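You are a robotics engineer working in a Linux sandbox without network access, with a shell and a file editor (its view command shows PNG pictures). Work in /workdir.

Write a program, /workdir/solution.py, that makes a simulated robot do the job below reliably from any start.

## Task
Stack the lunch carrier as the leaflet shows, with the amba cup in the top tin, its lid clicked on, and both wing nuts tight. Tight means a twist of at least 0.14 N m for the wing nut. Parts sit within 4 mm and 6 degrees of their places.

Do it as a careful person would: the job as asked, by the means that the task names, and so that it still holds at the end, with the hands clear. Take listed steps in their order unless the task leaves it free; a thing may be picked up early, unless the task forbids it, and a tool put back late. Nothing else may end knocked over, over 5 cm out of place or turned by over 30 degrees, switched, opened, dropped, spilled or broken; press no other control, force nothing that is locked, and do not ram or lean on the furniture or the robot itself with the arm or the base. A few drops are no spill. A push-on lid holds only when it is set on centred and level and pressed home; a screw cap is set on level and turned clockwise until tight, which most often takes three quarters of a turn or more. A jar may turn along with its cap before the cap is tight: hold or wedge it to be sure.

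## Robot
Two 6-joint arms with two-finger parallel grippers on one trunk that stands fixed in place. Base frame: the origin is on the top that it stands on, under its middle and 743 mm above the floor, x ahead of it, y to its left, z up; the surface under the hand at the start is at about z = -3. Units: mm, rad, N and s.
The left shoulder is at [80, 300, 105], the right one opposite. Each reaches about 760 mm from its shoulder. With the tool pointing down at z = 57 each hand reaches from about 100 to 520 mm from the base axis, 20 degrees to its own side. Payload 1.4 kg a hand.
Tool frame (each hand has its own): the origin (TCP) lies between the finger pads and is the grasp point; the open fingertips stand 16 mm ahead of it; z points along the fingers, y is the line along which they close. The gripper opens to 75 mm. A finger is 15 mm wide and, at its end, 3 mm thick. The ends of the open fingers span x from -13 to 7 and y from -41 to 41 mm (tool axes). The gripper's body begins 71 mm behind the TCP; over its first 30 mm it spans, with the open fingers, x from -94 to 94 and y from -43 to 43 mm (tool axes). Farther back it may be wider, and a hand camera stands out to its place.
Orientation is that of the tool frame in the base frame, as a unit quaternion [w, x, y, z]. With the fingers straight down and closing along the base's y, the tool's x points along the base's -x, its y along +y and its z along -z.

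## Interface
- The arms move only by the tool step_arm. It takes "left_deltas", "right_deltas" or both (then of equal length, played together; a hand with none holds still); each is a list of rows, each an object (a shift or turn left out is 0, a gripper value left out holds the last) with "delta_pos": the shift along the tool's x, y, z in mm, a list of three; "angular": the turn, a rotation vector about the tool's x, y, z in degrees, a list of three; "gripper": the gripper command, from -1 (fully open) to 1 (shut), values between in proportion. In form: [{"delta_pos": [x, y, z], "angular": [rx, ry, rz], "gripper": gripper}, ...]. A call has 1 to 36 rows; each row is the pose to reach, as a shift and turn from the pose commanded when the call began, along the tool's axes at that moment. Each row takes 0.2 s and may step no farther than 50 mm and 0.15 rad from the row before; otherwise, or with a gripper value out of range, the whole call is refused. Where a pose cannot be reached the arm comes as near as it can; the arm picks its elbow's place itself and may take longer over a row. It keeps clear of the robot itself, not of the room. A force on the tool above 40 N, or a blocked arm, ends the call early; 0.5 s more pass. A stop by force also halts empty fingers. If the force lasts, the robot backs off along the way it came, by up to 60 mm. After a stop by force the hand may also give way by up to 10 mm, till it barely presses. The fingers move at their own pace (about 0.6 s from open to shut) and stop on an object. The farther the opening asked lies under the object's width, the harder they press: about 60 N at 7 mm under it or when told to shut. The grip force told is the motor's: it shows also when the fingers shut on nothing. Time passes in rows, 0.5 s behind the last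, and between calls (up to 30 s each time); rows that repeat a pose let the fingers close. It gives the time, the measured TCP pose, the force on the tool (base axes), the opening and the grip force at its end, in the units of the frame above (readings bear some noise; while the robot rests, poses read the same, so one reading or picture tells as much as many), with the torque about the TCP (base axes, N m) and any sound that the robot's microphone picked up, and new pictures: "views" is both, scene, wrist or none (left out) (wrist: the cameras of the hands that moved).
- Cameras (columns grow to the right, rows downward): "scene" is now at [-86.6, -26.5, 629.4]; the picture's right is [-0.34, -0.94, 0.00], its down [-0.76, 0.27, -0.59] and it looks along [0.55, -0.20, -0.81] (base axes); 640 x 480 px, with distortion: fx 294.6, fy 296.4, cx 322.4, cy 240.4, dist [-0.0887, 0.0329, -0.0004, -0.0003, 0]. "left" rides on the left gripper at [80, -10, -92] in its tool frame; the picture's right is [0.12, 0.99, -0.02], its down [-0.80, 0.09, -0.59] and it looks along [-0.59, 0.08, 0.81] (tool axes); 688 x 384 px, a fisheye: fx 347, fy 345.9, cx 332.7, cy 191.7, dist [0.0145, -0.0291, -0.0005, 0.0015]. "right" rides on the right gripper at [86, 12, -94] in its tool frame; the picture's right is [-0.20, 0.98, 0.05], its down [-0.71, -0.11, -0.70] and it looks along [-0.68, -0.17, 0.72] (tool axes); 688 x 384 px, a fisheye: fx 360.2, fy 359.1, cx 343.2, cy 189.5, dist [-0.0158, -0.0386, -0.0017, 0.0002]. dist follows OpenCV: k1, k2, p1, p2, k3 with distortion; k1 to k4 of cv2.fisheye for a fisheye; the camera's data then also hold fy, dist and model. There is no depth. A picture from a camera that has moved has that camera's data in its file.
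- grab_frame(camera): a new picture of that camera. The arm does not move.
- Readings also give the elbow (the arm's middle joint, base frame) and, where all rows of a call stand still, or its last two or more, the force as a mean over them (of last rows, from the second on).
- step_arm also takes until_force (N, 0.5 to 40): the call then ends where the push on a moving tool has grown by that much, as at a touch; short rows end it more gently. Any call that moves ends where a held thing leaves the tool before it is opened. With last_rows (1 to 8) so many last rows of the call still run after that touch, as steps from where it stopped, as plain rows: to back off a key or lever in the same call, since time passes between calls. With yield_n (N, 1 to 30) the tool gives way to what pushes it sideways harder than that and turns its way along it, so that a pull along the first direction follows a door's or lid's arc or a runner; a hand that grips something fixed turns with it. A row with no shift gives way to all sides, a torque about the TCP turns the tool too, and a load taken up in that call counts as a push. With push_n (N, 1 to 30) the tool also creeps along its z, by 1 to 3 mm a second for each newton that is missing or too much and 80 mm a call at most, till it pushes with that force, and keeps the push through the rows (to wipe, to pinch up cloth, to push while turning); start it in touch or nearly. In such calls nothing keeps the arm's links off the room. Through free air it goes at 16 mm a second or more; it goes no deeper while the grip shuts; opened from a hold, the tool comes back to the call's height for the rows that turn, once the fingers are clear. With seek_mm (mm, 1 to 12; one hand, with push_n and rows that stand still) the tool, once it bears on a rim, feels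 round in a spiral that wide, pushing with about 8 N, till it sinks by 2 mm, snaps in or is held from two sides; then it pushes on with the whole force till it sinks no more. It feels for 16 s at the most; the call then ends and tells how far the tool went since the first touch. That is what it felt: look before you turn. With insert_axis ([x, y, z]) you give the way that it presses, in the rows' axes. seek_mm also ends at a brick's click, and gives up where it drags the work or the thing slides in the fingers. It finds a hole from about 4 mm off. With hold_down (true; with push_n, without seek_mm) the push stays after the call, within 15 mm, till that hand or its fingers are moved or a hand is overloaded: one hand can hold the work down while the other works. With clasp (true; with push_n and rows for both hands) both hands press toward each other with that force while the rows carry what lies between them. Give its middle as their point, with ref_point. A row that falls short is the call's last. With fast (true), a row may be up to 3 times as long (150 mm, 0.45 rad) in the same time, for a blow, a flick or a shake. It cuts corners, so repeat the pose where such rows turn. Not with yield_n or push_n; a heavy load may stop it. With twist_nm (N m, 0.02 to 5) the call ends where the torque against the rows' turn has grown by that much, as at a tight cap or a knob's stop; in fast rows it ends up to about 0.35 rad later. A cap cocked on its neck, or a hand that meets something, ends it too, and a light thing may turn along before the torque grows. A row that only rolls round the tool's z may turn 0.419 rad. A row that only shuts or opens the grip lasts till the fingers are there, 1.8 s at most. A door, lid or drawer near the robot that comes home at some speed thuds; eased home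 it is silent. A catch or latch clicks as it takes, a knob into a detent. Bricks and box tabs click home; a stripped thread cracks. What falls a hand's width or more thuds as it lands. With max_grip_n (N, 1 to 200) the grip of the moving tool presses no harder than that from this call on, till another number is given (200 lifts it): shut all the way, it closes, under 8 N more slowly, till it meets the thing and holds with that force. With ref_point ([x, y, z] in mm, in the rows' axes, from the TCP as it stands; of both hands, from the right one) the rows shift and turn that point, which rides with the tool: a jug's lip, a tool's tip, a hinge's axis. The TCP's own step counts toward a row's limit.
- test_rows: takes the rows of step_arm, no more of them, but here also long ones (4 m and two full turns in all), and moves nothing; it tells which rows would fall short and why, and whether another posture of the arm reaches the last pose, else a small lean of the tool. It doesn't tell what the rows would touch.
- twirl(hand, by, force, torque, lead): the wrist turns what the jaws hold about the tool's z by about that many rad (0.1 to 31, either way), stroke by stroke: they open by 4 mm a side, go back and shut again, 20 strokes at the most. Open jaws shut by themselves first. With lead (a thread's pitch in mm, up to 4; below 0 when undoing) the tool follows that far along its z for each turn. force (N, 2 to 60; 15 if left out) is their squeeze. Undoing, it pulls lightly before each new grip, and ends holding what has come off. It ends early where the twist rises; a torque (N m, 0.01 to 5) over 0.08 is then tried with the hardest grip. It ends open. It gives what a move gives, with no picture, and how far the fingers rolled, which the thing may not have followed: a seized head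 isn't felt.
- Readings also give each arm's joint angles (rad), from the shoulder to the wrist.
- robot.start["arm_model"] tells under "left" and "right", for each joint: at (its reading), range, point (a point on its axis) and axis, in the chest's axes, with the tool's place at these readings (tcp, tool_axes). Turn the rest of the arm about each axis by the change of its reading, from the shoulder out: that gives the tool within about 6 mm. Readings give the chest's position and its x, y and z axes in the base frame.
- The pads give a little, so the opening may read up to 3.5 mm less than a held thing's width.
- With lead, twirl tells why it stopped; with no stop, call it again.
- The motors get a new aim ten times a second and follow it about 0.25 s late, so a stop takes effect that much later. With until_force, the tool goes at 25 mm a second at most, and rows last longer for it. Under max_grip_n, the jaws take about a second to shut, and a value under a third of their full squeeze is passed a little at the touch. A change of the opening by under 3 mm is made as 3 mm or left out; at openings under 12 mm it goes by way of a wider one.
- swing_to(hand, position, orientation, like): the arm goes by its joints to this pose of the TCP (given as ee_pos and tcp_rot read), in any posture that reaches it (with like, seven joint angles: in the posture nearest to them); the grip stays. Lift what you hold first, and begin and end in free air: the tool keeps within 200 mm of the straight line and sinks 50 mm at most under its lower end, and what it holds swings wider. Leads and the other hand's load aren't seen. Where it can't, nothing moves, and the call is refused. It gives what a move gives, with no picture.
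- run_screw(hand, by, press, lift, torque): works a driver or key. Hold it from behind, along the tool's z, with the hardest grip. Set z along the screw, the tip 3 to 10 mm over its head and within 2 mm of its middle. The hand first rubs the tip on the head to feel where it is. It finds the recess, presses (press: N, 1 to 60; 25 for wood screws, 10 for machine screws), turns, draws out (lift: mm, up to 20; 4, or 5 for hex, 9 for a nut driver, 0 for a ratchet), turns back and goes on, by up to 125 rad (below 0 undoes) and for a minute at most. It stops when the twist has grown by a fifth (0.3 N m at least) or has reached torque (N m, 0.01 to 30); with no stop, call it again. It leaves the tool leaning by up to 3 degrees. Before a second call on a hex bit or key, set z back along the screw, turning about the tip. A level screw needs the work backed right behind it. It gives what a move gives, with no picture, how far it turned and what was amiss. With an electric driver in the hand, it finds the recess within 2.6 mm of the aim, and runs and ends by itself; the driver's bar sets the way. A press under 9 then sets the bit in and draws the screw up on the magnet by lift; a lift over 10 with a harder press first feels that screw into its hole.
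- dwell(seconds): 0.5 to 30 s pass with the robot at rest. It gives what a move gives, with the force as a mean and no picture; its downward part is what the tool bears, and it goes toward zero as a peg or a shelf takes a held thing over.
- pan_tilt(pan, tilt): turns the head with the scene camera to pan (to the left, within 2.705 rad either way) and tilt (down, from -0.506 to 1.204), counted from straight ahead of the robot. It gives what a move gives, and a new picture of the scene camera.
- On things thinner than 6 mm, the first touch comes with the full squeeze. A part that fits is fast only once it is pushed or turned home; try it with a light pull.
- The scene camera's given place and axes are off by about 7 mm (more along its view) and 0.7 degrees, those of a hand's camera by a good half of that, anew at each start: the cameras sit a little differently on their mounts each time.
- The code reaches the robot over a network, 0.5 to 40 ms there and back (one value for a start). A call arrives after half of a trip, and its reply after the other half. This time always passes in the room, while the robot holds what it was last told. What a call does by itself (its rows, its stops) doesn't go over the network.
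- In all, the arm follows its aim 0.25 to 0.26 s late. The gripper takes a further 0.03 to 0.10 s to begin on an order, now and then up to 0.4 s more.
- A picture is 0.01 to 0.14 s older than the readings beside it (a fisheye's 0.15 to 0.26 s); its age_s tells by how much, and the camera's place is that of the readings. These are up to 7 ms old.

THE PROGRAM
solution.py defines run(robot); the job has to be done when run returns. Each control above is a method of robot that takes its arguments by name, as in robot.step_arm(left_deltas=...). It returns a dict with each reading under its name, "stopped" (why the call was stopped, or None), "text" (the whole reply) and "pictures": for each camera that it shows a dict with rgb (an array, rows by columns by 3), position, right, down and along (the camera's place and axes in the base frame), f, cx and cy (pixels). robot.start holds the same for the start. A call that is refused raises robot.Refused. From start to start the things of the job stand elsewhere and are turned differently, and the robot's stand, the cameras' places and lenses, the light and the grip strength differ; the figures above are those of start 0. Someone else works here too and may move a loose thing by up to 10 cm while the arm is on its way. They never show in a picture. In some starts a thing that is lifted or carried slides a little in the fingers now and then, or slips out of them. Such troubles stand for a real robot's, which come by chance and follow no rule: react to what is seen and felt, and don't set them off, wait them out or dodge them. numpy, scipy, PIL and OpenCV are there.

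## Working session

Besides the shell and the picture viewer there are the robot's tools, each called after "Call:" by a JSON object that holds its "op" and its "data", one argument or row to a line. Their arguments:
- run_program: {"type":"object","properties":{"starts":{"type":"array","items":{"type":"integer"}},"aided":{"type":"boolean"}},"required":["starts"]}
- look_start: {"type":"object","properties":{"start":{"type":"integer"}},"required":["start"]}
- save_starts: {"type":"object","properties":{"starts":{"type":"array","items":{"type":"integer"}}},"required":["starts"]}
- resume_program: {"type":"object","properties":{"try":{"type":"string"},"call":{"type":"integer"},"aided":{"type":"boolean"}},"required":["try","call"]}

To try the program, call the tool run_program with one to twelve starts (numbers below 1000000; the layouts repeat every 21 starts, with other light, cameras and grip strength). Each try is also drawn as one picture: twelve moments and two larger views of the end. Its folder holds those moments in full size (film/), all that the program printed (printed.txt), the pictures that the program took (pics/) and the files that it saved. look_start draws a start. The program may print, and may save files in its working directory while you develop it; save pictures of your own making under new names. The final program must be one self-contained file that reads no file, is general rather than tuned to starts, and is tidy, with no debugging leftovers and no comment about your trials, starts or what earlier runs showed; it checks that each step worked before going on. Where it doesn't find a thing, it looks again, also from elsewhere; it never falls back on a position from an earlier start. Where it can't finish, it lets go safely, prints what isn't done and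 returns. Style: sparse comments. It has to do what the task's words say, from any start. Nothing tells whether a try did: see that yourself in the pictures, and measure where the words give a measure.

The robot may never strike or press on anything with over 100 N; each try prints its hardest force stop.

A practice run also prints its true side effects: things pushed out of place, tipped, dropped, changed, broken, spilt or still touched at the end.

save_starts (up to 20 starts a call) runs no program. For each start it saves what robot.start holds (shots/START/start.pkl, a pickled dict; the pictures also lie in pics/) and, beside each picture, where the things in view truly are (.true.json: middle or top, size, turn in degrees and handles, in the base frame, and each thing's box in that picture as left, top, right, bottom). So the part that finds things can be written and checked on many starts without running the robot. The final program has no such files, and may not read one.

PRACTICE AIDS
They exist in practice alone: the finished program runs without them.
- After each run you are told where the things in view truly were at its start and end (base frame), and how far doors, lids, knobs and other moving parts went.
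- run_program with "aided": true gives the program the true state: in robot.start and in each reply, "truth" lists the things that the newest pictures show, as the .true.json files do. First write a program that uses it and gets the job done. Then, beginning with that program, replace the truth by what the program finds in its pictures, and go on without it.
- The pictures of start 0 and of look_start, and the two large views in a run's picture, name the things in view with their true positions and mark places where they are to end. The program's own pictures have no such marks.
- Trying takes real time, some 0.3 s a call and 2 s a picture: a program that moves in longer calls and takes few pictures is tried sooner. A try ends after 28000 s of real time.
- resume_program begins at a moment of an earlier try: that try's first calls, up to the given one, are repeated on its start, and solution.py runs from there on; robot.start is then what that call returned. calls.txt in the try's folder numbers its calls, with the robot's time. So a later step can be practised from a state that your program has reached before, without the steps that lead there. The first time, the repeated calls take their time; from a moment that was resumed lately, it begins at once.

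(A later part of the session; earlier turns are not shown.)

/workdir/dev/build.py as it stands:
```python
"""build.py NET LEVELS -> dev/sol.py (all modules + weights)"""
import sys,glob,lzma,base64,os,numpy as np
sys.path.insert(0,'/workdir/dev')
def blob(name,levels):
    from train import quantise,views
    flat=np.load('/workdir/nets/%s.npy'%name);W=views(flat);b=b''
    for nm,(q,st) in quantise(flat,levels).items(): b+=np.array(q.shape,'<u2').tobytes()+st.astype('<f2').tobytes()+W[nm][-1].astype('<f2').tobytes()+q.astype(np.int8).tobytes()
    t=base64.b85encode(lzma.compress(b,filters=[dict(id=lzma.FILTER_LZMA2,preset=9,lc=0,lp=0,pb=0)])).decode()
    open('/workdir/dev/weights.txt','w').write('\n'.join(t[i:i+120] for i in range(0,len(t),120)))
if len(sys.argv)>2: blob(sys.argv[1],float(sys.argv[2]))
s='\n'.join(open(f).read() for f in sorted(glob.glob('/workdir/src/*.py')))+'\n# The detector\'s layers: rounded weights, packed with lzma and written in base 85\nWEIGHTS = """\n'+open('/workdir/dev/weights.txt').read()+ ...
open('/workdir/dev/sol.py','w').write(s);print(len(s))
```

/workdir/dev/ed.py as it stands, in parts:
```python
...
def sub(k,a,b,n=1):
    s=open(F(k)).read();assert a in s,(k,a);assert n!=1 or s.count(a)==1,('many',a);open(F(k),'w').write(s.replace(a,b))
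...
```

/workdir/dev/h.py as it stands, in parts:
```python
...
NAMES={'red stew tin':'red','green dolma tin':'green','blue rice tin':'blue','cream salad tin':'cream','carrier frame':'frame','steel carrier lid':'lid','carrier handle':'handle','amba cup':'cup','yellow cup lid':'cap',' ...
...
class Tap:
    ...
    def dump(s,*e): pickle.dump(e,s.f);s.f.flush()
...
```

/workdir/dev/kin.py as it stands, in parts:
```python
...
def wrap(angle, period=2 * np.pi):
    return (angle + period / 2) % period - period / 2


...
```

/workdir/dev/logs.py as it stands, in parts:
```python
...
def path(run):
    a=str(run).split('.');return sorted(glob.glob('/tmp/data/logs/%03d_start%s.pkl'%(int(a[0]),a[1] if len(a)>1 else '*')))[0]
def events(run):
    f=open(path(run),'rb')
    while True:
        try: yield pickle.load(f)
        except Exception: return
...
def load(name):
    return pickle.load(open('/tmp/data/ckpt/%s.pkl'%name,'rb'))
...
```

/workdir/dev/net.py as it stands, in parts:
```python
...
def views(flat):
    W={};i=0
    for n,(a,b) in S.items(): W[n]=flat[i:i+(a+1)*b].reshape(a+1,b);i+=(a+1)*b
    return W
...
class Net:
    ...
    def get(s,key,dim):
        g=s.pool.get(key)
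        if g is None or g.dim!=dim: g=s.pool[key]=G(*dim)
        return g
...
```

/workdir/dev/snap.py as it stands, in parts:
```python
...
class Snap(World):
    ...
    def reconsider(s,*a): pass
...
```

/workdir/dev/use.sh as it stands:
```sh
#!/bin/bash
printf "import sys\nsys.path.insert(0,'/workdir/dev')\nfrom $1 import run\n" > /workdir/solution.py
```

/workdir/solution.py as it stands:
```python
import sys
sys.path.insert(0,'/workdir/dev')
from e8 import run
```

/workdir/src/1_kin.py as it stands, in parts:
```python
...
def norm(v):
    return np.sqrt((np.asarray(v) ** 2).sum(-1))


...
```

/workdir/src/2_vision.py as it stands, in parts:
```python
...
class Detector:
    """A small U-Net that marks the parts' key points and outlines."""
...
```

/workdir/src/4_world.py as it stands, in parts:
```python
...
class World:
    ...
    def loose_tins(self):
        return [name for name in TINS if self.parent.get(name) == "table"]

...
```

```bash
cd /workdir/dev; cat train.py go_train.sh janitor.sh; cat label.py
```

```text
import os;os.environ['OPENBLAS_NUM_THREADS']='1'
import sys,glob,pickle,time,cv2,multiprocessing as mp
from net import *
from scipy.spatial import cKDTree
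cv2.setNumThreads(1)
WD=float(os.environ.get("WD",.2));EVERY=float(os.environ.get("EVERY",240))
MH=int(os.environ.get('MH',1));OW=float(os.environ.get('OW',1))
BN=int(os.environ.get('BN',0));HL=float(os.environ.get('HL',1));MB=8 if BN else 4
N=192;n=N//4;CELL=np.stack(np.meshgrid(np.arange(n),np.arange(n)),-1).reshape(-1,2)*4+1.5
PW=np.array([1.5,1.5,1.5,1.5,1.5,2,1,1.5,2,2,1,1,2,2,2,2.5,1.5,2.5,.25,.5,.3])
PHASE=dict(insert=2,nutinsert=4,nutpick=3,pick=1.5,scene=1.5,tighten=.7,other=1.3)
FOCUS=dict(insert=[4,5,9],nutinsert=[5,15,16,17],nutpick=[13,15,16,17],scene=[13,15])
def targets(K,C):
    t=np.zeros((n*n,NO),F4);w=np.ones((n*n,NO),F4);w[:,NP:]=.3;O=[np.zeros((0,5))]
    K=K[(K[:,3]>.1)&(K[:,1:3]>-25).all(1)&(K[:,1:3]<N+25).all(1)]
    for c in np.unique(K[:,0]).astype(int):
        k=K[K[:,0]==c];sg=np.clip(.12*k[:,4],2.2,7);v=k[:,None,1:3]-CELL;d=np.sqrt((v*v).sum(-1));pos=(k[:,3]>.35)&(k[:,1:3]>-1).all(1)&(k[:,1:3]<N).all(1)
        if (~pos).any(): w[(d[~pos]<np.where(k[:,3]==.25,np.maximum(k[:,4],8),2.6*sg)[~pos,None]).any(0),c]=0
        if pos.any():
            v,d,sg=v[pos],d[pos],sg[pos];i=d.argmin(0);a=np.arange(n*n);dd=d[i,a];s=sg[i];t[:,c]=np.exp(-np.maximum(dd-1.2,0)**2/2/s**2);m=dd<2.5*s;w[m,c]=(2.2/s[m])**1.3
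            j=np.nonzero(dd<np.maximum(4.2,1.2*s))[0];O.append(np.c_[j,np.full(len(j),c),v[i[j],j],1.6/np.maximum(np.bincount(i[j])[i[j]],3)])
    if len(C)>1:
        ins=((C[:,1:3]>-40)&(C[:,1:3]<N+40)).all(1);j=np.nonzero((C[:-1,4]>0)&(C[:-1,0]==C[1:,0])&(ins[:-1]|ins[1:])&(C[:-1,3]+C[1:,3]>0))[0]
        for c in np.unique(C[j,0]).astype(int):
            i=j[C[j,0]==c];a=C[i,1:3];e=C[i+1,1:3]-a;L=np.linalg.norm(e,axis=1)+1e-6;m=np.minimum(L//2+1,40).astype(int);r=np.repeat(np.arange(len(i)),m)
            P=a[r]+e[r]*((np.arange(len(r))-np.repeat(np.cumsum(m)-m,m)+.5)/m[r])[:,None];d,q=cKDTree(P).query(CELL,distance_upper_bound=7);x=np.nonzero(d<7)[0];q=q[x];u=(e/L[:,None])[r[q]]
            v=P[q]-CELL[x];al=(v*u).sum(1);v-=u*np.clip(al,-1.2,1.2)[:,None];d=np.linalg.norm(v,axis=1);good=(C[i,3]+C[i+1,3]==2)[r[q]]
            t[x,NP+c]=np.exp(-np.maximum(d-1,0)**2/2/1.9**2);w[x[~good],NP+c]=0;g=good&(d<3.3);O.append(np.c_[x[g],np.full(g.sum(),NP+c),v[g],np.full(g.sum(),.05)])
    return t,w,np.concatenate(O)
class Feed:
    def __init__(s,seed,real):
        s.rng=np.random.default_rng(seed);s.real=real;s.buf=[];s.t=0;z=s.rng.normal(size=(600,600,3)).astype(F4);s.noise=[]
        for b in(.01,.5,.8,1.2):
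            for mono in(0,.6,1.5):
                x=cv2.GaussianBlur(z+mono*z[::-1,::-1,:1],(0,0),b);s.noise.append(x/x.std())
    def fill(s):
        rng=s.rng;U=rng.uniform
        if time.time()>s.t: s.files=[glob.glob('/tmp/data/%s/*.lab'%d) for d in('syn','real')];s.t=time.time()+240;P=pickle.load(open('/tmp/data/phases.pkl','rb'));s.ph=[P.get(f[15:-4],'other') for f in s.files[1]];s.cum=np.cumsum([PHASE[p] for p in s.ph])
        real=rng.random()<s.real;i=np.searchsorted(s.cum,U(0,s.cum[-1])) if real else rng.integers(len(s.files[0]));f=s.files[int(real)][i];pw=PW.copy()
        if real: pw[FOCUS.get(s.ph[i],[])]*=2.5
        try: K,C=pickle.load(open(f,'rb'));im=np.load(f[:-3]+'npy')
        except Exception: return
        H,W=im.shape[:2];mean=im[::4,::4].mean();vis=K[(K[:,3]>.35)&(K[:,1:3]>0).all(1)&(K[:,1:3]<[W,H]).all(1)]
        for _ in range(3):
            if len(vis) and rng.random()<.85: p=pw[vis[:,0].astype(int)]*np.clip(vis[:,4]/8,.6,2);c=vis[rng.choice(len(vis),p=p/p.sum()),1:3]+U(-75,75,2)
            else: c=U(0,1,2)*[W,H]
            c=np.clip(c,70,[W-70,H-70]);z=np.exp(U(-.25,.25));a=(np.pi if W==688 else 0)+(rng.normal()*.2 if rng.random()<.75 or W==640 else U(0,6.3))
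            A=z*np.array([[np.cos(a),-np.sin(a)],[np.sin(a),np.cos(a)]])*[rng.choice([-1,1]),1]
            if rng.random()<.3: A=np.diag([rng.choice([-1.,1]),-1 if W==688 else 1]);z=1
            b=(N-1)/2-A@c
            if z==1: b=b.round()
            x=cv2.warpAffine(im,np.c_[A,b],(N,N),flags=cv2.INTER_CUBIC).astype(F4);q=.5 if real else 1
            sat=U(1-.4*q,1.2);x=cv2.transform(x/F4(mean),((sat*np.eye(3)+(1-sat)/3+rng.normal(size=(3,3))*.015)*np.exp(rng.normal(size=(3,1))*.045)).astype(F4))
            x=cv2.pow(np.maximum(x,0),float(np.exp(rng.normal()*.16*q)));x*=cv2.resize(np.exp(rng.normal(size=(5,5))*U(0,.14*q)).astype(F4),(N,N),interpolation=cv2.INTER_CUBIC)[...,None]
            m=mean*np.exp(rng.normal()*.2*q);hz=U(0,.12*q);x=(x*F4(1-hz)+F4(hz))*F4(m)
            if not real or rng.random()<.4: x=cv2.GaussianBlur(x,(0,0),U(.25,1.2*q+.1))
            if not real or rng.random()<.5: i,j=rng.integers(400,size=2);x+=s.noise[rng.integers(12)][i:i+N,j:j+N]*F4(U(.6,2.3)**2*q)
            if rng.random()<.5*q: x+=(x-cv2.GaussianBlur(x,(0,0),U(.8,1.8)))*F4(U(0,1))
            x=np.clip(x,0,255).astype(np.uint8);k=K.copy();k[:,1:3]=K[:,1:3]@A.T+b;k[:,4]*=z;cc=C.copy();cc[:,1:3]=C[:,1:3]@A.T+b
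            s.buf.append((x,m*np.exp(rng.normal()*.08),k,cc))
    def get(s):
        while len(s.buf)<200: s.fill()
        x,m,k,c=s.buf.pop(s.rng.integers(len(s.buf)));return (2*np.sqrt(x.astype(F4)/F4(m+5))-2,*targets(k,c))
def ns(g):
    x=g/(np.linalg.norm(g)+1e-9);tr=x.shape[0]>x.shape[1]
    if tr: x=x.T
    for _ in range(5): a=x@x.T;x=3.4445*x+(-4.775*a+2.0315*a@a)@x
    return x.T if tr else x
def quantise(flat,levels):
    """-> integer codes and one step per column"""
    out={}
    for nm,w in views(flat).items():
        st=(np.sqrt((w[:-1]**2).mean(0))/(levels*(1 if w.size>9000 else 4))+1e-5).astype(np.float16);out[nm]=(np.clip(np.round(w[:-1]/st),-127,127),st)
    return out
def work(i,arrs,name,secs,lr0,real,t0,levels):
    flat,mom,var=[np.frombuffer(a,F4) for a in arrs];loc=flat.copy();net=Net(loc,BN);feed=Feed([i,int(t0)],real);g=np.zeros(SIZE,F4);D=views(g);W=views(flat);M=views(mom);V=views(var);acc=np.zeros(8);step=0;last=time.time();gn=None;ema=flat.copy()
    while (x:=(time.time()-t0)/secs)<1:
        loc[:]=flat;g[:]=0;B=4 if x<.6 else 7
        if levels:
            for nm,(q,st) in quantise(loc,levels).items(): net.W[nm][:-1]=q*st
        for _ in range(B*4//MB):
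            im,t,w,O=zip(*[feed.get() for _ in range(MB)]);o=net.forward(np.stack(im));t=np.concatenate(t);w=np.concatenate(w);O=np.concatenate([a+[k*n*n,0,0,0,0] for k,a in enumerate(O)])
            p=1/(1+np.exp(-np.clip(o,-20,20)));e=p-t;dh=w*e*(np.abs(e)+.08)*F4(2.5);cell,cls=O[:,0].astype(int),O[:,1].astype(int);y=net.offsets(cell,cls)
            er=y[:,:2]*3-O[:,2:4];r=np.sqrt((er*er).sum(1)+.02);b=np.exp(np.clip(y[:,2],-3,3));ww=O[:,4]/np.clip(b,.35,3)**.5
            do=np.c_[ww[:,None]*er/r[:,None]*1.5,O[:,4]*np.clip(1-r/b,-4,1)*.4];net.backward(dh,cell,cls,(OW*do).astype(F4),D);pt=cls<NP;l=w*e*e
            acc+=[l[:,:NP].sum(),(w*t*t)[:,:NP].sum(),l[:,NP:].sum(),(w*t*t)[:,NP:].sum(),(r*O[:,4])[pt].sum(),O[pt,4].sum(),r[~pt].sum(),(~pt).sum()]
        step+=1;g/=B;nr=np.linalg.norm(g);gn=nr if gn is None else .97*gn+.03*min(nr,3*gn);g*=min(1,1.5*gn/nr)/gn;lr=lr0*min(1,step/100,(1-x)/.7+.01);mom*=.93;mom+=.07*g;var*=.99;var+=.01*g*g
        for nm,w in W.items():
            ad=M[nm]/(np.sqrt(V[nm]/(1-.99**(2*step)))+1e-8)
            if MH or nm not in('heat','off'): ad[:-1]=ns(.93*M[nm][:-1]+.07*D[nm][:-1])*(.2*max(w.shape)**.5)
            w[:-1]*=1-lr*(WD if nm not in("heat","off","h") else WD/5);ad[-1]*=2 if BN else .5;ad*=HL if nm in('heat','off','h') else 1;w-=F4(lr)*ad
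        if i==0: ema+=(flat-ema)/min(step,700)
        if i==0 and time.time()>last+EVERY: last=time.time();np.save('/workdir/nets/'+name+'_ema',ema);print('%.2f step %d heat %.3f curve %.3f pt %.2f cv %.2f'%(x,step,*(acc[::2]/acc[1::2])),flush=True);acc[:]=0;np.save('/workdir/nets/'+name+'_raw',flat);np.save('/workdir/nets/'+name,net.folded() if BN else flat)
    if i==0: np.save('/workdir/nets/'+name+'_raw',flat);np.save('/workdir/nets/'+name,net.folded() if BN else flat)
if __name__=='__main__':
    name,start,secs,lr,real,procs=sys.argv[1:7];levels=float(sys.argv[7]) if len(sys.argv)>7 else 0
    arrs=[mp.RawArray('f',SIZE) for _ in range(3)];flat=np.frombuffer(arrs[0],F4)
    if start=='-': init(flat)
    else: flat[:]=np.load('/workdir/nets/%s.npy'%start)
    P=[mp.Process(target=work,args=(i,arrs,name,float(secs),float(lr),float(real),time.time(),levels)) for i in range(int(procs))]
    [p.start() for p in P];[p.join() for p in P]
#!/bin/bash
cd /workdir/dev; WD=${WD:-.3} OW=${OW:-2} EVERY=${EVERY:-600} nohup nice -n 10 python3 train.py "$@" > /workdir/train_$1.log 2>&1 &
#!/bin/bash
while true; do find /workdir/runs/*/pics -type f -mmin +4 -delete 2>/dev/null; free -m | awk '/Mem/{print strftime("%H:%M"),$7}' >> /tmp/data/mem.log; sleep 60; done
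"""label.py RUN... -> /tmp/data/real"""
from snap import *
from replay import Cache
import geo,phases
def statics(Z):
    o={}
    for s in Z:
        for t in s['truth'] or []:
            if t['name'] in('peg block','lunch carrier leaflet'): o[NAMES[t['name']]]=t
        s['static']=dict(o)
def make(sh,found):
    s=refit(sh,found);cam=sh['cam'];lens=s.lens[cam];lens.fish=lens.fisheye;lens.f=lens.focal;C=s.camera(cam);TH=[];names=[]
    for n in s.parent:
        if n!='block': TH.append(geo.Thing(n,geo.build(n.split()[-1]),s.pose(n),s.scale))
    for h in SIDE:
        q=read_joints(h,sh['reply']);TH+=[geo.Thing(h,geo.hand_model(s.gap[h],MOUNT[h],h==cam),s.pose(h)),geo.Thing('arm',geo.arm_model(h,q),np.eye(4))]
    for n,t in sh['static'].items():
        T=pose(t['centre'],rot(2,np.radians(t['yaw'])));a,b,c=np.array(t['size'])/2
        if n=='block': TH.append(geo.Thing(n,([geo.box((-a,-b,-c),(a,b,c),'x')],[('block',[k*.8*a,0,0],[[k*x*a,0,0] for x in(.95,.76,.58)],24) for k in(1,-1)],[]),T))
        else: TH.append(geo.Thing(n,([geo.Hull([[x,y+d,z] for x in(-a,a) for y,z in((0,0),(1.18*c,2*c)) for d in(0,3)],'x')],[],[('board',np.linspace([-a,-.3,.5],[a,-.3,.5],100),3)]),T@pose((0,-b,-c))))
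    owner,label,place,outline=s.model();pix,jac,zoom,ahead=s.project(cam,owner,place,s.x);sig=np.sqrt(((jac@s.cov)*jac).sum((1,2)))
    K,Cv=geo.labels(TH,lens,C,tuple(lens.size[::-1]));ins=ahead&(pix>0).all(1)&(pix<lens.size).all(1)
    q={n:np.median(sig[ins&(owner==n)]/np.maximum(zoom[ins&(owner==n)],1)) for n in set(owner[ins].tolist())}
    sure={n:q[n]<1.3 and(n in s.listed or s.seen.get(n,0)>1 or n==cam) for n in q}
    for k in K:
        if CLASSES[int(k[0])]=='block':
            if cam!='scene' and s.score<3: k[3]=.25
            continue
        m=np.nonzero((label==k[0])&(outline<0))[0];i=m[norm(pix[m]-k[1:3]).argmin()]
        if k[3]>.1 and not(sure.get(owner[i]) and sig[i]<2*max(zoom[i],1)): k[3]=.25;k[4]=max(k[4],3*sig[i]+8)
    for c in range(5):
        m=Cv[:,0]==c;j=np.nonzero((label==21+c)&ahead)[0]
        if m.any() and len(j):
            ok=np.array([sure.get(o,False) for o in owner[j[cKDTree(pix[j]).query(Cv[m,1:3])[1]]]]);Cv[m,3]*=ok|(np.arange(m.sum())%2==0)
    if cam!='scene': m=Cv[:,0]==5;Cv[m,3]*=np.arange(m.sum())%2
    s.q=q;s.sure=sure;vis=[n for n in q if n in PARTS and n!='block']
    listed=[NAMES[t['name']] for t in sh['truth'] if NAMES.get(t['name']) in PARTS and t['name']!='peg block']
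    s.good=max([t['tilt'] for t in sh['truth'] if t['name']=='carrier frame']+[0])<15 and len(listed)<=len(s.listed-{'block'}) and (s.score>1.5 or not vis) and 'board' in sh['static']
    return K,Cv,s
def prepare(run,until=1e9):
    global MOUNT
    Z=shots(run)
    if int(run.split('.')[0])>=30:
        from replay import replay
        for sh,(n,job,e,seen) in zip(Z+[None],replay(run,until,oracle=1)):
            w=job.world;assert n==sh['n'];sh['own']=dict(sh);sh.update(camera=w.camera(sh['cam']),poses={k:w.pose(k) for k in [*w.parent,*SIDE]},parent=dict(w.parent),scale=w.scale,table=w.table)
    statics(Z);r=next(events(run))[3];MOUNT={h:inv(fk(h,read_joints(h,r)))@camera_pose(r['pictures'][h]) for h in SIDE};return Z,Cache(run)
def draw(im,K,Cv,z=1):
    im=cv2.resize((255*(im/255)**.75).astype(np.uint8),None,fx=z,fy=z,interpolation=cv2.INTER_CUBIC);P=lambda u:(((u+.5)*z-.5)*16).astype(int)
    for c in Cv[Cv[:,3]>0][::2]: cv2.circle(im,P(c[1:3]),6,(0,255,0),-1,cv2.LINE_AA,4)
    for k in K[K[:,3]>.1]: cv2.circle(im,P(k[1:3]),28,(255,0,0) if k[3]>.35 else (0,0,255),1,cv2.LINE_AA,4)
    return im
DIR=os.environ.get('DIR','real')
if __name__=='__main__':
  for run in sys.argv[1:]:
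    Z,D=prepare(run);last={};n=bad=0;tag=os.path.basename(path(run))[:-4].replace('_start','.')
    for f in glob.glob('/tmp/data/%s/%s_*'%(DIR,tag)): os.remove(f)
    for sh in Z:
        cam=sh['cam'];V=inv(sh['camera']);key=np.concatenate([apply(V@sh['poses'].get(k,np.eye(4)),np.eye(3)*(12 if k in NUTS else 40)).ravel() for k in PARTS])
        old=last.setdefault(cam,[])
        if old and np.abs(np.array(old)-key).max(1).min()<(60 if cam=='scene' else 9): continue
        try: K,Cv,s=make(sh,D.get(sh['n'],cam,sh['pic']))
        except Exception as e: bad+=1;continue
        if not s.good: bad+=1;continue
        old.append(key);f='/tmp/data/%s/%s_%d'%(DIR,tag,sh['n']);np.save(f+'.npy',dec(sh['pic'])['rgb']);pickle.dump((K,Cv),open(f+'.lab','wb'));n+=1
    D.save();phases.update(tag);print(run,len(Z),'kept',n,'bad',bad,flush=True)
```

```bash
cd /workdir/dev; rm -f /tmp/data/ORACLE; python3 build.py; cp sol.py ../solution.py; nohup ./janitor.sh >/dev/null 2>&1 &
cd /workdir/dev; rm -rf ../runs/999_* ../data; mkdir -p ../nets; cat unpack.py; sed -n 1,30p net.py | cut -c1-220; cat /tmp/data/LIMIT; cat snap.py | cut -c1-250; cat tr.sh done.py | cut -c1-250
```

```text
414552
import sys,numpy as np
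from sol import Detector
np.save('/workdir/nets/'+sys.argv[1],np.concatenate([np.r_[w,b[None]].ravel() for w,b in Detector().layers]).astype(np.float32))
"""Small U-Net in numpy with manual gradients."""
import numpy as np
from scipy.linalg.blas import sgemm
F4=np.float32
NP,NC=21,6;NO=NP+NC
CH=[20,40,56,56,48];ENC=[1,2,2,2,1];DEC=[0,2,1,1];HID=80
def shapes():
    S={'in':(48,CH[0])}
    for l,c in enumerate(CH):
        if l: S['d%d'%l]=(4*CH[l-1],c)
        for i in range(ENC[l]): S['e%d%d'%(l,i)]=(9*c,c)
    for l in(3,2,1):
        S['u%d'%l]=(CH[l+1],4*CH[l])
        for i in range(DEC[l]): S['f%d%d'%(l,i)]=(9*CH[l],CH[l])
    S['h']=(CH[1],HID);S['heat']=(HID,NO);S['off']=(HID,3*NO)
    return S
S=shapes();SIZE=sum((a+1)*b for a,b in S.values())
def views(flat):
    W={};i=0
    for n,(a,b) in S.items(): W[n]=flat[i:i+(a+1)*b].reshape(a+1,b);i+=(a+1)*b
    return W
def init(flat):
    rng=np.random.default_rng(0)
    for n,w in views(flat).items():
        w[:-1]=rng.normal(size=w[:-1].shape)*(2/(len(w)-1))**.5*dict(e=.3,f=.3,u=.4).get(n[0],1);w[-1]=0
        if n in('heat','off'): w*=.05
        if n=='heat': w[-1]=-5
class G:
    def __init__(s,n,h,w,c):
        s.m=n*(h+1)*(w+1);s.buf=np.zeros((s.m+2*w+4,c),F4);s.b=s.buf[w+2:w+2+s.m];s.g=s.b.reshape(n,h+1,w+1,c);s.v=s.g[:,:h,:w];s.dim=n,h,w,c
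2600
"""Free fit of one logged picture against the truth."""
from logs import *
from h import NAMES,MID
import sol
RAW_SEE=sys.modules['h']._see
class Snap(World):
    def __init__(s,shot,found,cam_sigma):
        s.cam=shot['cam'];s.lens={s.cam:Lens({**shot['pic'],'rgb':np.zeros((480,640,0) if s.cam=='scene' else (384,688,0))})};s.detect=lambda *a:found
        s.gap={h:shot['reply'][h+'_finger_gap'] for h in SIDE};s.parent=dict(shot['parent']);s.local=dict(shot['poses']);s.C=shot['camera'];s.board_points=np.zeros((0,3))
        b={'scale':[.002],'table':[.1],'cam':cam_sigma,'shake':np.ones(6)};s.listed=set()
        for n,T in s.local.items():
            if n in SIDE: b[n]=spread(1.5,.01) if n==s.cam else spread(5,.03);continue
            c=apply(T,MID[n]*shot['scale']*UP);t=[t for t in shot['truth'] if NAMES.get(t['name'])==n.split()[-1] and norm(c-t['centre'])<(12 if n=='block' else 2.5)]
            if t: s.listed.add(n);k=.003 if t[0]['tilt']==0 else .03;b[n]=spread(.35,(k,k,.006))
            else: b[n]=spread(3,.03)
            if n=='block': b[n]=spread(6,.1)
        ends=np.cumsum([len(v) for v in b.values()]);s.slot={k:slice(e-len(v),e) for (k,v),e in zip(b.items(),ends)}
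        s.x=np.zeros(ends[-1]);s.x[:2]=shot['scale'],shot['table'];s.cov=np.diag(np.concatenate(list(b.values()))**2)
    def camera(s,name,x=None):
        x=s.x if x is None else x
        return s.C@shifted(pose(),x[...,s.slot['cam']])
    def pose(s,name,x=None):
        x=s.x if x is None else x
        if name==s.cam: return s.camera(name,x)@inv(s.C)@shifted(s.local[name],x[...,s.slot[name]])
        M=raised(MID.get(name,0)*s.scale);return shifted(s.local[name]@M,x[...,s.slot[name]])@inv(M)
    def discover(s,*a): pass
    def reconsider(s,*a): pass
    def fit(s): s.seen=RAW_SEE(s,s.cam,s.pic);return s
def refit(shot,found):
    best=None
    for k in (1,3,8):
        sh=shot
        for it in range(2):
            s=Snap(sh,found,spread(3,.015)*(k if it==0 else 1));s.pic={**shot['pic'],'rgb':None};s.fit();sh={**sh,'camera':s.camera(s.cam),'poses':{**sh['poses'],**({s.cam:s.pose(s.cam)} if s.cam in SIDE else {})}}
        s.score=sum(s.seen.values());s.shot=sh
        if best is None or s.score>best.score+.5: best=s
        if k==1 and s.score>7: break
    return best
def detections(run,Z,tag='a'):
    f='/tmp/data/det/%s_%s.pkl'%(run,tag);os.makedirs('/tmp/data/det',exist_ok=True)
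    if os.path.exists(f): return pickle.load(open(f,'rb'))
    D=Detector();o={s['n']:D(dec(s['pic'])['rgb'],s['cam']!='scene') for s in Z};pickle.dump(o,open(f,'wb'));return o
if __name__=='__main__':
  import time
  for run in sys.argv[1:]:
    t=time.time();Z=shots(run);F=detections(run,Z);print(len(Z),time.time()-t);out=[]
    for sh in Z:
        if sh['cam']=='scene': continue
        s=refit(sh,F[sh['n']]);c=s.slot['cam'];prior=np.diag(1/spread(3,.015)**2);info=np.linalg.inv(s.cov[c,c])-prior
        out.append(dict(n=sh['n'],cam=sh['cam'],C0=s.C,x=s.x[c],info=info,grad=(info+prior)@s.x[c],score=s.score,parts=sum(v>1 for v in s.seen.values()),told=camera_pose(sh['pic']),reply={k:v for k,v in sh['reply'].items() if k not in('pictures','tru
    pickle.dump(out,open('/tmp/data/det/%s_cams.pkl'%run,'wb'));print(time.time()-t)
#!/bin/bash
# tr.sh run[.start] [from call] [to call]
d=$(ls -d /workdir/runs/* | tail -1); r=${1%%.*}; s=${1#*.}; [ "$s" = "$1" ] && s='*'; [ -n "$1" ] && [ "$1" != - ] && d=$(ls -d {/workdir/runs,/tmp/data/fake}/$(printf %03d $r)_start$s 2>/dev/null | head -1)
awk -v a=${2:-0} -v b=${3:-99999} '$1>=a && $1<=b' $d/trace.txt | sed -E 's/^ *([0-9]+) +[0-9.]+ /\1/; s/\[ +/[/g; s/([0-9]\.?) +/\1 /g; s/([0-9])\. /\1 /g; s/\.\]/]/g' | cut -c1-${W:-170}
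"""done.py RUN: per start, the true place of each part against its seat at the last sight"""
from logs import *
from h import NAMES,MID
def final(run):
    T={};n=-1
    for e in events(run):
        if e[0]=='call':
            n+=1;tr=e[3].get('truth') or []
            if e[3].get('pictures'):
                now={}
                for t in tr:
                    if t['name'] in NAMES: now.setdefault(NAMES[t['name']],[]).append(t)
                T.update(now)
    f=T['frame'][0];k=f['size'][2]/220.7 if f['tilt']==0 else 1;F=pose(np.array(f['centre'])-UP*110.35*k,rot(2,np.radians(f['yaw'])));o=[]
    Z={'cup':6+126+7,'cap':6+126+28,'lid':6+126+41,'nut':209}
    for nm in list(SEATS)[:-1]:
        for t in T.get(nm,[]):
            p=apply(inv(F),np.array(t['centre']));p[0]=abs(p[0])-abs(SEATS[nm].x)*k
            o.append('%s %.0f,%.0f,%d'%(nm[:3],norm(p[:2]),p[2]-(Z.get(nm,SEATS[nm].z)+MID[nm])*k,t['tilt']))
    return n,o,f['tilt']
if __name__=='__main__':
  for a in sys.argv[1:]:
    for f in sorted(glob.glob('/tmp/data/logs/%03d_*'%int(a))):
        s=f.split('start')[1][:-4];n,o,t=final(a+'.'+s);print(a+'.'+s,n,'| '.join(o),'ft',t)
```

Call:
{"op": "run_program", "data": {
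  "starts": [210,211]
}}

```text
start 210: the program ran to its end; ended at 2292 s after 1762 calls; force stops 0; side effects: none; picture: runs/037_start210/film.png
truly, at the start (base frame, mm): carrier frame middle [389.0, -166.0, 101.0], turned -27.0 degrees; red stew tin middle [453.0, 50.0, 19.0], turned -103.0 degrees; green dolma tin middle [294.0, 18.0, 19.0], turned -83.0 degrees; blue rice tin middle [502.0, 197.0, 19.0], turned 94.0 degrees; cream salad tin middle [173.0, 193.0, 19.0], turned -84.0 degrees; amba cup middle [149.0, -530.0, 10.0], turned -32.0 degrees; steel carrier lid middle [401.0, -368.0, 11.0], turned 169.0 degrees; carrier handle middle [221.0, -268.0, 21.0], turned -104.0 degrees; yellow cup lid middle [210.0, -634.0, 2.0], turned -6.0 degrees; wing nut middle [268.0, -481.0, 3.0], turned 62.0 degrees; wing nut middle [320.0, -497.0, 3.0], turned -64.0 degrees; peg block middle [418.0, -512.0, 18.0], turned -112.0 degrees; lunch carrier leaflet middle [637.0, -207.0, 132.0], turned -85.0 degrees
truly, at the end (base frame, mm): carrier frame middle [320.0, -18.0, 101.0], turned 89.0 degrees; red stew tin middle [320.0, -18.0, 24.0], turned -90.0 degrees; green dolma tin middle [319.0, -19.0, 64.0], turned -90.0 degrees; blue rice tin middle [320.0, -19.0, 103.0], turned 90.0 degrees; cream salad tin middle [319.0, -18.0, 143.0], turned -90.0 degrees; steel carrier lid middle [319.0, -19.0, 173.0], turned 150.0 degrees; carrier handle middle [320.0, -18.0, 211.0], turned -90.0 degrees; wing nut middle [319.0, -82.0, 202.0], turned 61.0 degrees; wing nut middle [321.0, 46.0, 202.0], turned 22.0 degrees; peg block middle [418.0, -512.0, 18.0], turned -112.0 degrees
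The carrier is stacked and both wing nuts are tight.

start 211: the program ran to its end; ended at 2039 s after 1557 calls; force stops 0; side effects: none; picture: runs/037_start211/film.png
truly, at the start (base frame, mm): carrier frame middle [230.0, -228.0, 99.0], turned -165.0 degrees; red stew tin middle [410.0, -407.0, 16.0], turned -77.0 degrees; green dolma tin middle [440.0, 159.0, 16.0], turned 100.0 degrees; blue rice tin middle [49.0, -480.0, 16.0], turned -28.0 degrees; cream salad tin middle [400.0, -140.0, 16.0], turned -89.0 degrees; amba cup middle [277.0, -595.0, 7.0], turned -152.0 degrees; steel carrier lid middle [166.0, 159.0, 9.0], turned -73.0 degrees; carrier handle middle [155.0, -21.0, 19.0], turned 158.0 degrees; yellow cup lid middle [444.0, -263.0, -1.0], turned 157.0 degrees; wing nut middle [262.0, -498.0, 1.0], turned -154.0 degrees; wing nut middle [312.0, -692.0, 1.0], turned -94.0 degrees; lunch carrier leaflet middle [610.0, -185.0, 123.0], turned -98.0 degrees; peg block middle [443.0, -631.0, 5.0], turned -105.0 degrees
truly, at the end (base frame, mm): carrier frame middle [313.0, 22.0, 99.0], turned -93.0 degrees; red stew tin middle [313.0, 23.0, 22.0], turned 88.0 degrees; green dolma tin middle [313.0, 22.0, 62.0], turned 88.0 degrees; blue rice tin middle [313.0, 21.0, 102.0], turned 88.0 degrees; cream salad tin middle [313.0, 22.0, 142.0], turned -92.0 degrees; steel carrier lid middle [313.0, 22.0, 172.0], turned -60.0 degrees; carrier handle middle [312.0, 21.0, 211.0], turned -93.0 degrees; wing nut middle [316.0, 87.0, 202.0], turned 14.0 degrees; wing nut middle [309.0, -42.0, 202.0], turned 106.0 degrees; peg block middle [443.0, -631.0, 5.0], turned -105.0 degrees
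The carrier is stacked and both wing nuts are tight.
```

View /workdir/runs/037_start210/film.png

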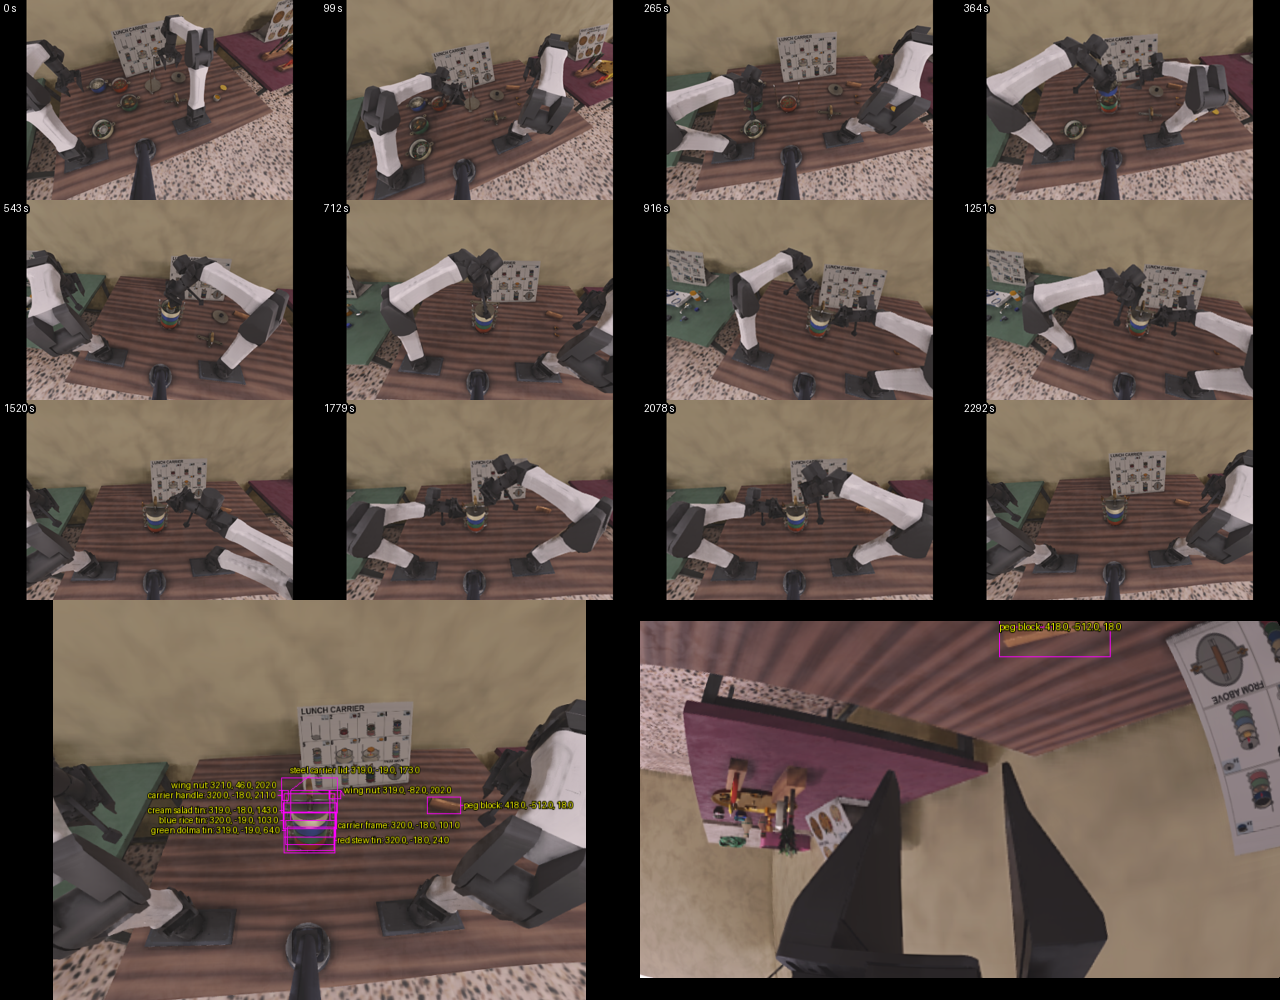

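```bash
cd /workdir; cp solution.py dev/fallback_037.py; ls runs/037_start210; cd dev; python3 unpack.py e_q; ls -la ../nets; cat geo.py | cut -c1-160 | head -12; ls /tmp/data/real/*.npy | wc -l; ls /tmp/data/syn/*.npy | wc -l
```

```text
calls.txt
film
film.png
pics
printed.txt
solution.py
total 1312
drwxr-xr-x 2 agent agent    4096 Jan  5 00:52 .
drwxr-xr-x 9 agent agent    4096 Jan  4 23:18 ..
-rw-r--r-- 1 agent agent 1333616 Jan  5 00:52 e_q.npy
"""Occlusion model for labelling pictures."""
import numpy as np,cv2
from scipy.spatial import ConvexHull
import sol
from sol import apply,inv,norm,pose,rot,ring,UP,PARTS,TINS,ROD_X,ROD_TOP,EAR_Z,POINT_CLASSES as POINTS
F4=np.float32;CURVES=('rim','rod','plate','cuprim','capedge','board')
class Hull:
    def __init__(s,points,mat='x'):
        p=np.array(points,float);s.eq=np.unique(ConvexHull(p).equations.round(6),axis=0);s.c=p.mean(0);s.r=norm(p-s.c).max()
    def hit(s,o,d):
        t=np.full(len(d),np.inf);v=s.c-o;al=d@v;m=np.nonzero((v@v-al*al<s.r**2)&(al>-s.r))[0]
        if len(m):
3170
3936
```

```bash
cd /workdir/dev; cat > troubles.sh <<'EOF'
#!/bin/bash
for d in /workdir/runs/$(printf %03d $1)_start*; do echo -n "${d##*start}: "; grep -a TROUBLE $d/trace.txt | sed -E 's/^ *([0-9]+) +[0-9.]+ \.*TROUBLE/\1/; s/stopped in row [0-9]+ \([a-z ]+\): //; s/; the commanded.*//; s/ the / /g; s/lies? otherwise than expected/moved/' | cut -c1-50 | head -${2:-8} | tr '\n' ';'; echo; done
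EOF
cat > st.sh <<'EOF'
#!/bin/bash
W=400 /workdir/dev/tr.sh "$@" | grep -av "every row is\|reaches\|let_go\|persist\|-> True\|-> fn\|CHECKP" | sed -E 's/(see [a-z]+).*\|/\1/; s/ \[[0-9. ]* 0 0 0 ?\]$//; s/^([0-9]+)\.*/\1 /; s/ learn=True//; s/(nudge [a-z]+ \[[^]]*\]).*/\1/; s/ left/ L/; s/ right/ R/' | cut -c1-${W:-90} | tr '\n' ';'; echo
EOF
cat > moved.py <<'EOF'
"""moved.py RUN... : things that moved while not held"""
from logs import *
from h import NAMES
for run in sys.argv[1:]:
    n=-1;last={};out=[];touched={}
    for e in events(run):
        if e[0]=='call': n+=1;r=e[3]
        elif e[0]=='see':
            for k,p in e[2]['parent'].items():
                if p!='table': touched[k.split()[-1]]=n
            for t in r.get('truth') or []:
                k=NAMES.get(t['name'])
                if k is None or k=='nut': continue
                if k in last and touched.get(k,-1)<last[k][0]:
                    d=np.subtract(t['centre'],last[k][1]['centre']);a=wrap(t['yaw']-last[k][1]['yaw'],360)
                    if norm(d)>(9 if k=='frame' else 4) or abs(a)>8: out.append('%s %d-%d %s %d'%(k,last[k][0],n,d.astype(int).tolist(),a))
                last[k]=n,t
    print(run,'; '.join(out))
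EOF
cat > phases.py <<'EOF'
from logs import *
F='/tmp/data/phases.pkl'
def phase(s):
    if s['cam']=='scene': return 'scene'
    P,par=s['poses'],s['parent'];eye=s['camera'][:3,3];held=[n for n in par if par[n] in SIDE]
    if any(s['reply'][h+'_finger_gap']<30 and h not in par.values() for h in SIDE) and par.get('handle')=='frame': return 'tighten'
    for n in held:
        if n!='frame' and 'frame' in P and norm((P[n]-P['frame'])[:2,3])<90: return 'nutinsert' if n in NUTS else 'insert'
    near=[n for n in par if par[n] in('table',*SIDE) and norm(P[n][:3,3]-eye)<(260 if n in SMALL else 200)]
    return 'nutpick' if set(near)&set(SMALL) else 'pick' if near else 'other'
def update(tag,Z):
    P=pickle.load(open(F,'rb')) if os.path.exists(F) else {}
    P.update({'%s_%d'%(tag,s['n']):phase(s) for s in Z});pickle.dump(P,open(F+'x','wb'));os.replace(F+'x',F)
EOF
cat > evalnet.py <<'EOF'
"""evalnet.py [NET...] : recall, false positives and error on /tmp/data/held"""
from logs import *
from net import views
fs=sorted(glob.glob('/tmp/data/held/*.lab'))
for name in sys.argv[1:] or ['-']:
    D=Detector()
    if name!='-': D.layers=[(w[:-1],w[-1]) for w in views(np.load('/workdir/nets/%s.npy'%name)).values()]
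    R=np.zeros((2,21,4))
    for f in fs:
        K,_=pickle.load(open(f,'rb'));im=np.load(f[:-3]+'npy');sc=int(im.shape[1]==640);F=D(im,not sc);F=F[(F[:,0]<21)&(F[:,3]>.3)]
        for k in K[(K[:,3]>.35)&(K[:,1:3]>2).all(1)&(K[:,1:3]<np.array(im.shape[1::-1])-2).all(1)]:
            d=norm(F[F[:,0]==k[0],1:3]-k[1:3]).min(initial=99);hit=d<max(4,.3*k[4]);R[sc,int(k[0])]+=1,hit,0,d*hit
        for d in F: m=(K[:,0]==d[0]);R[sc,int(d[0]),2]+=not(norm(K[m,1:3]-d[1:3])<np.maximum(8,.6*K[m,4])).any()
    for sc in(0,1): print(name,'hs'[sc],' '.join('%s%d/%d/%.1f'%(c[:5],100*r[1]/r[0],r[2],r[3]/max(r[1],1)) for c,r in zip(CLASSES,R[sc]) if r[0]),'ALL %.1f/%d/%.2f'%(100*R[sc,:,1].sum()/R[sc,:,0].sum(),R[sc,:,2].sum(),R[sc,:,3].sum()/R[sc,:,1].sum()))
EOF
chmod +x *.sh; python3 - <<'EOF'
from ed import *
sub('label.py','phases.update(tag)','phases.update(tag,Z)')
sub('snap.py',"    def reconsider(s,*a): pass\n","    def reconsider(s,*a): pass\n    def loose_tins(s): return []\n")
import glob,os
for d in('real','syn'):
    for f in glob.glob('/tmp/data/%s/*.lab'%d):
        if not os.path.exists(f[:-3]+'npy'): os.remove(f)
EOF
ls /tmp/data/syn | sed 's/.*\.//' | sort | uniq -c; touch /tmp/data/QUICK /tmp/data/COLLECT; ./use.sh e8; rm -f /tmp/data/ckpt/* /tmp/data/det/*; ps aux | grep -c '[j]anitor'
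```

```text
   3936 lab
   3936 npy
1
```

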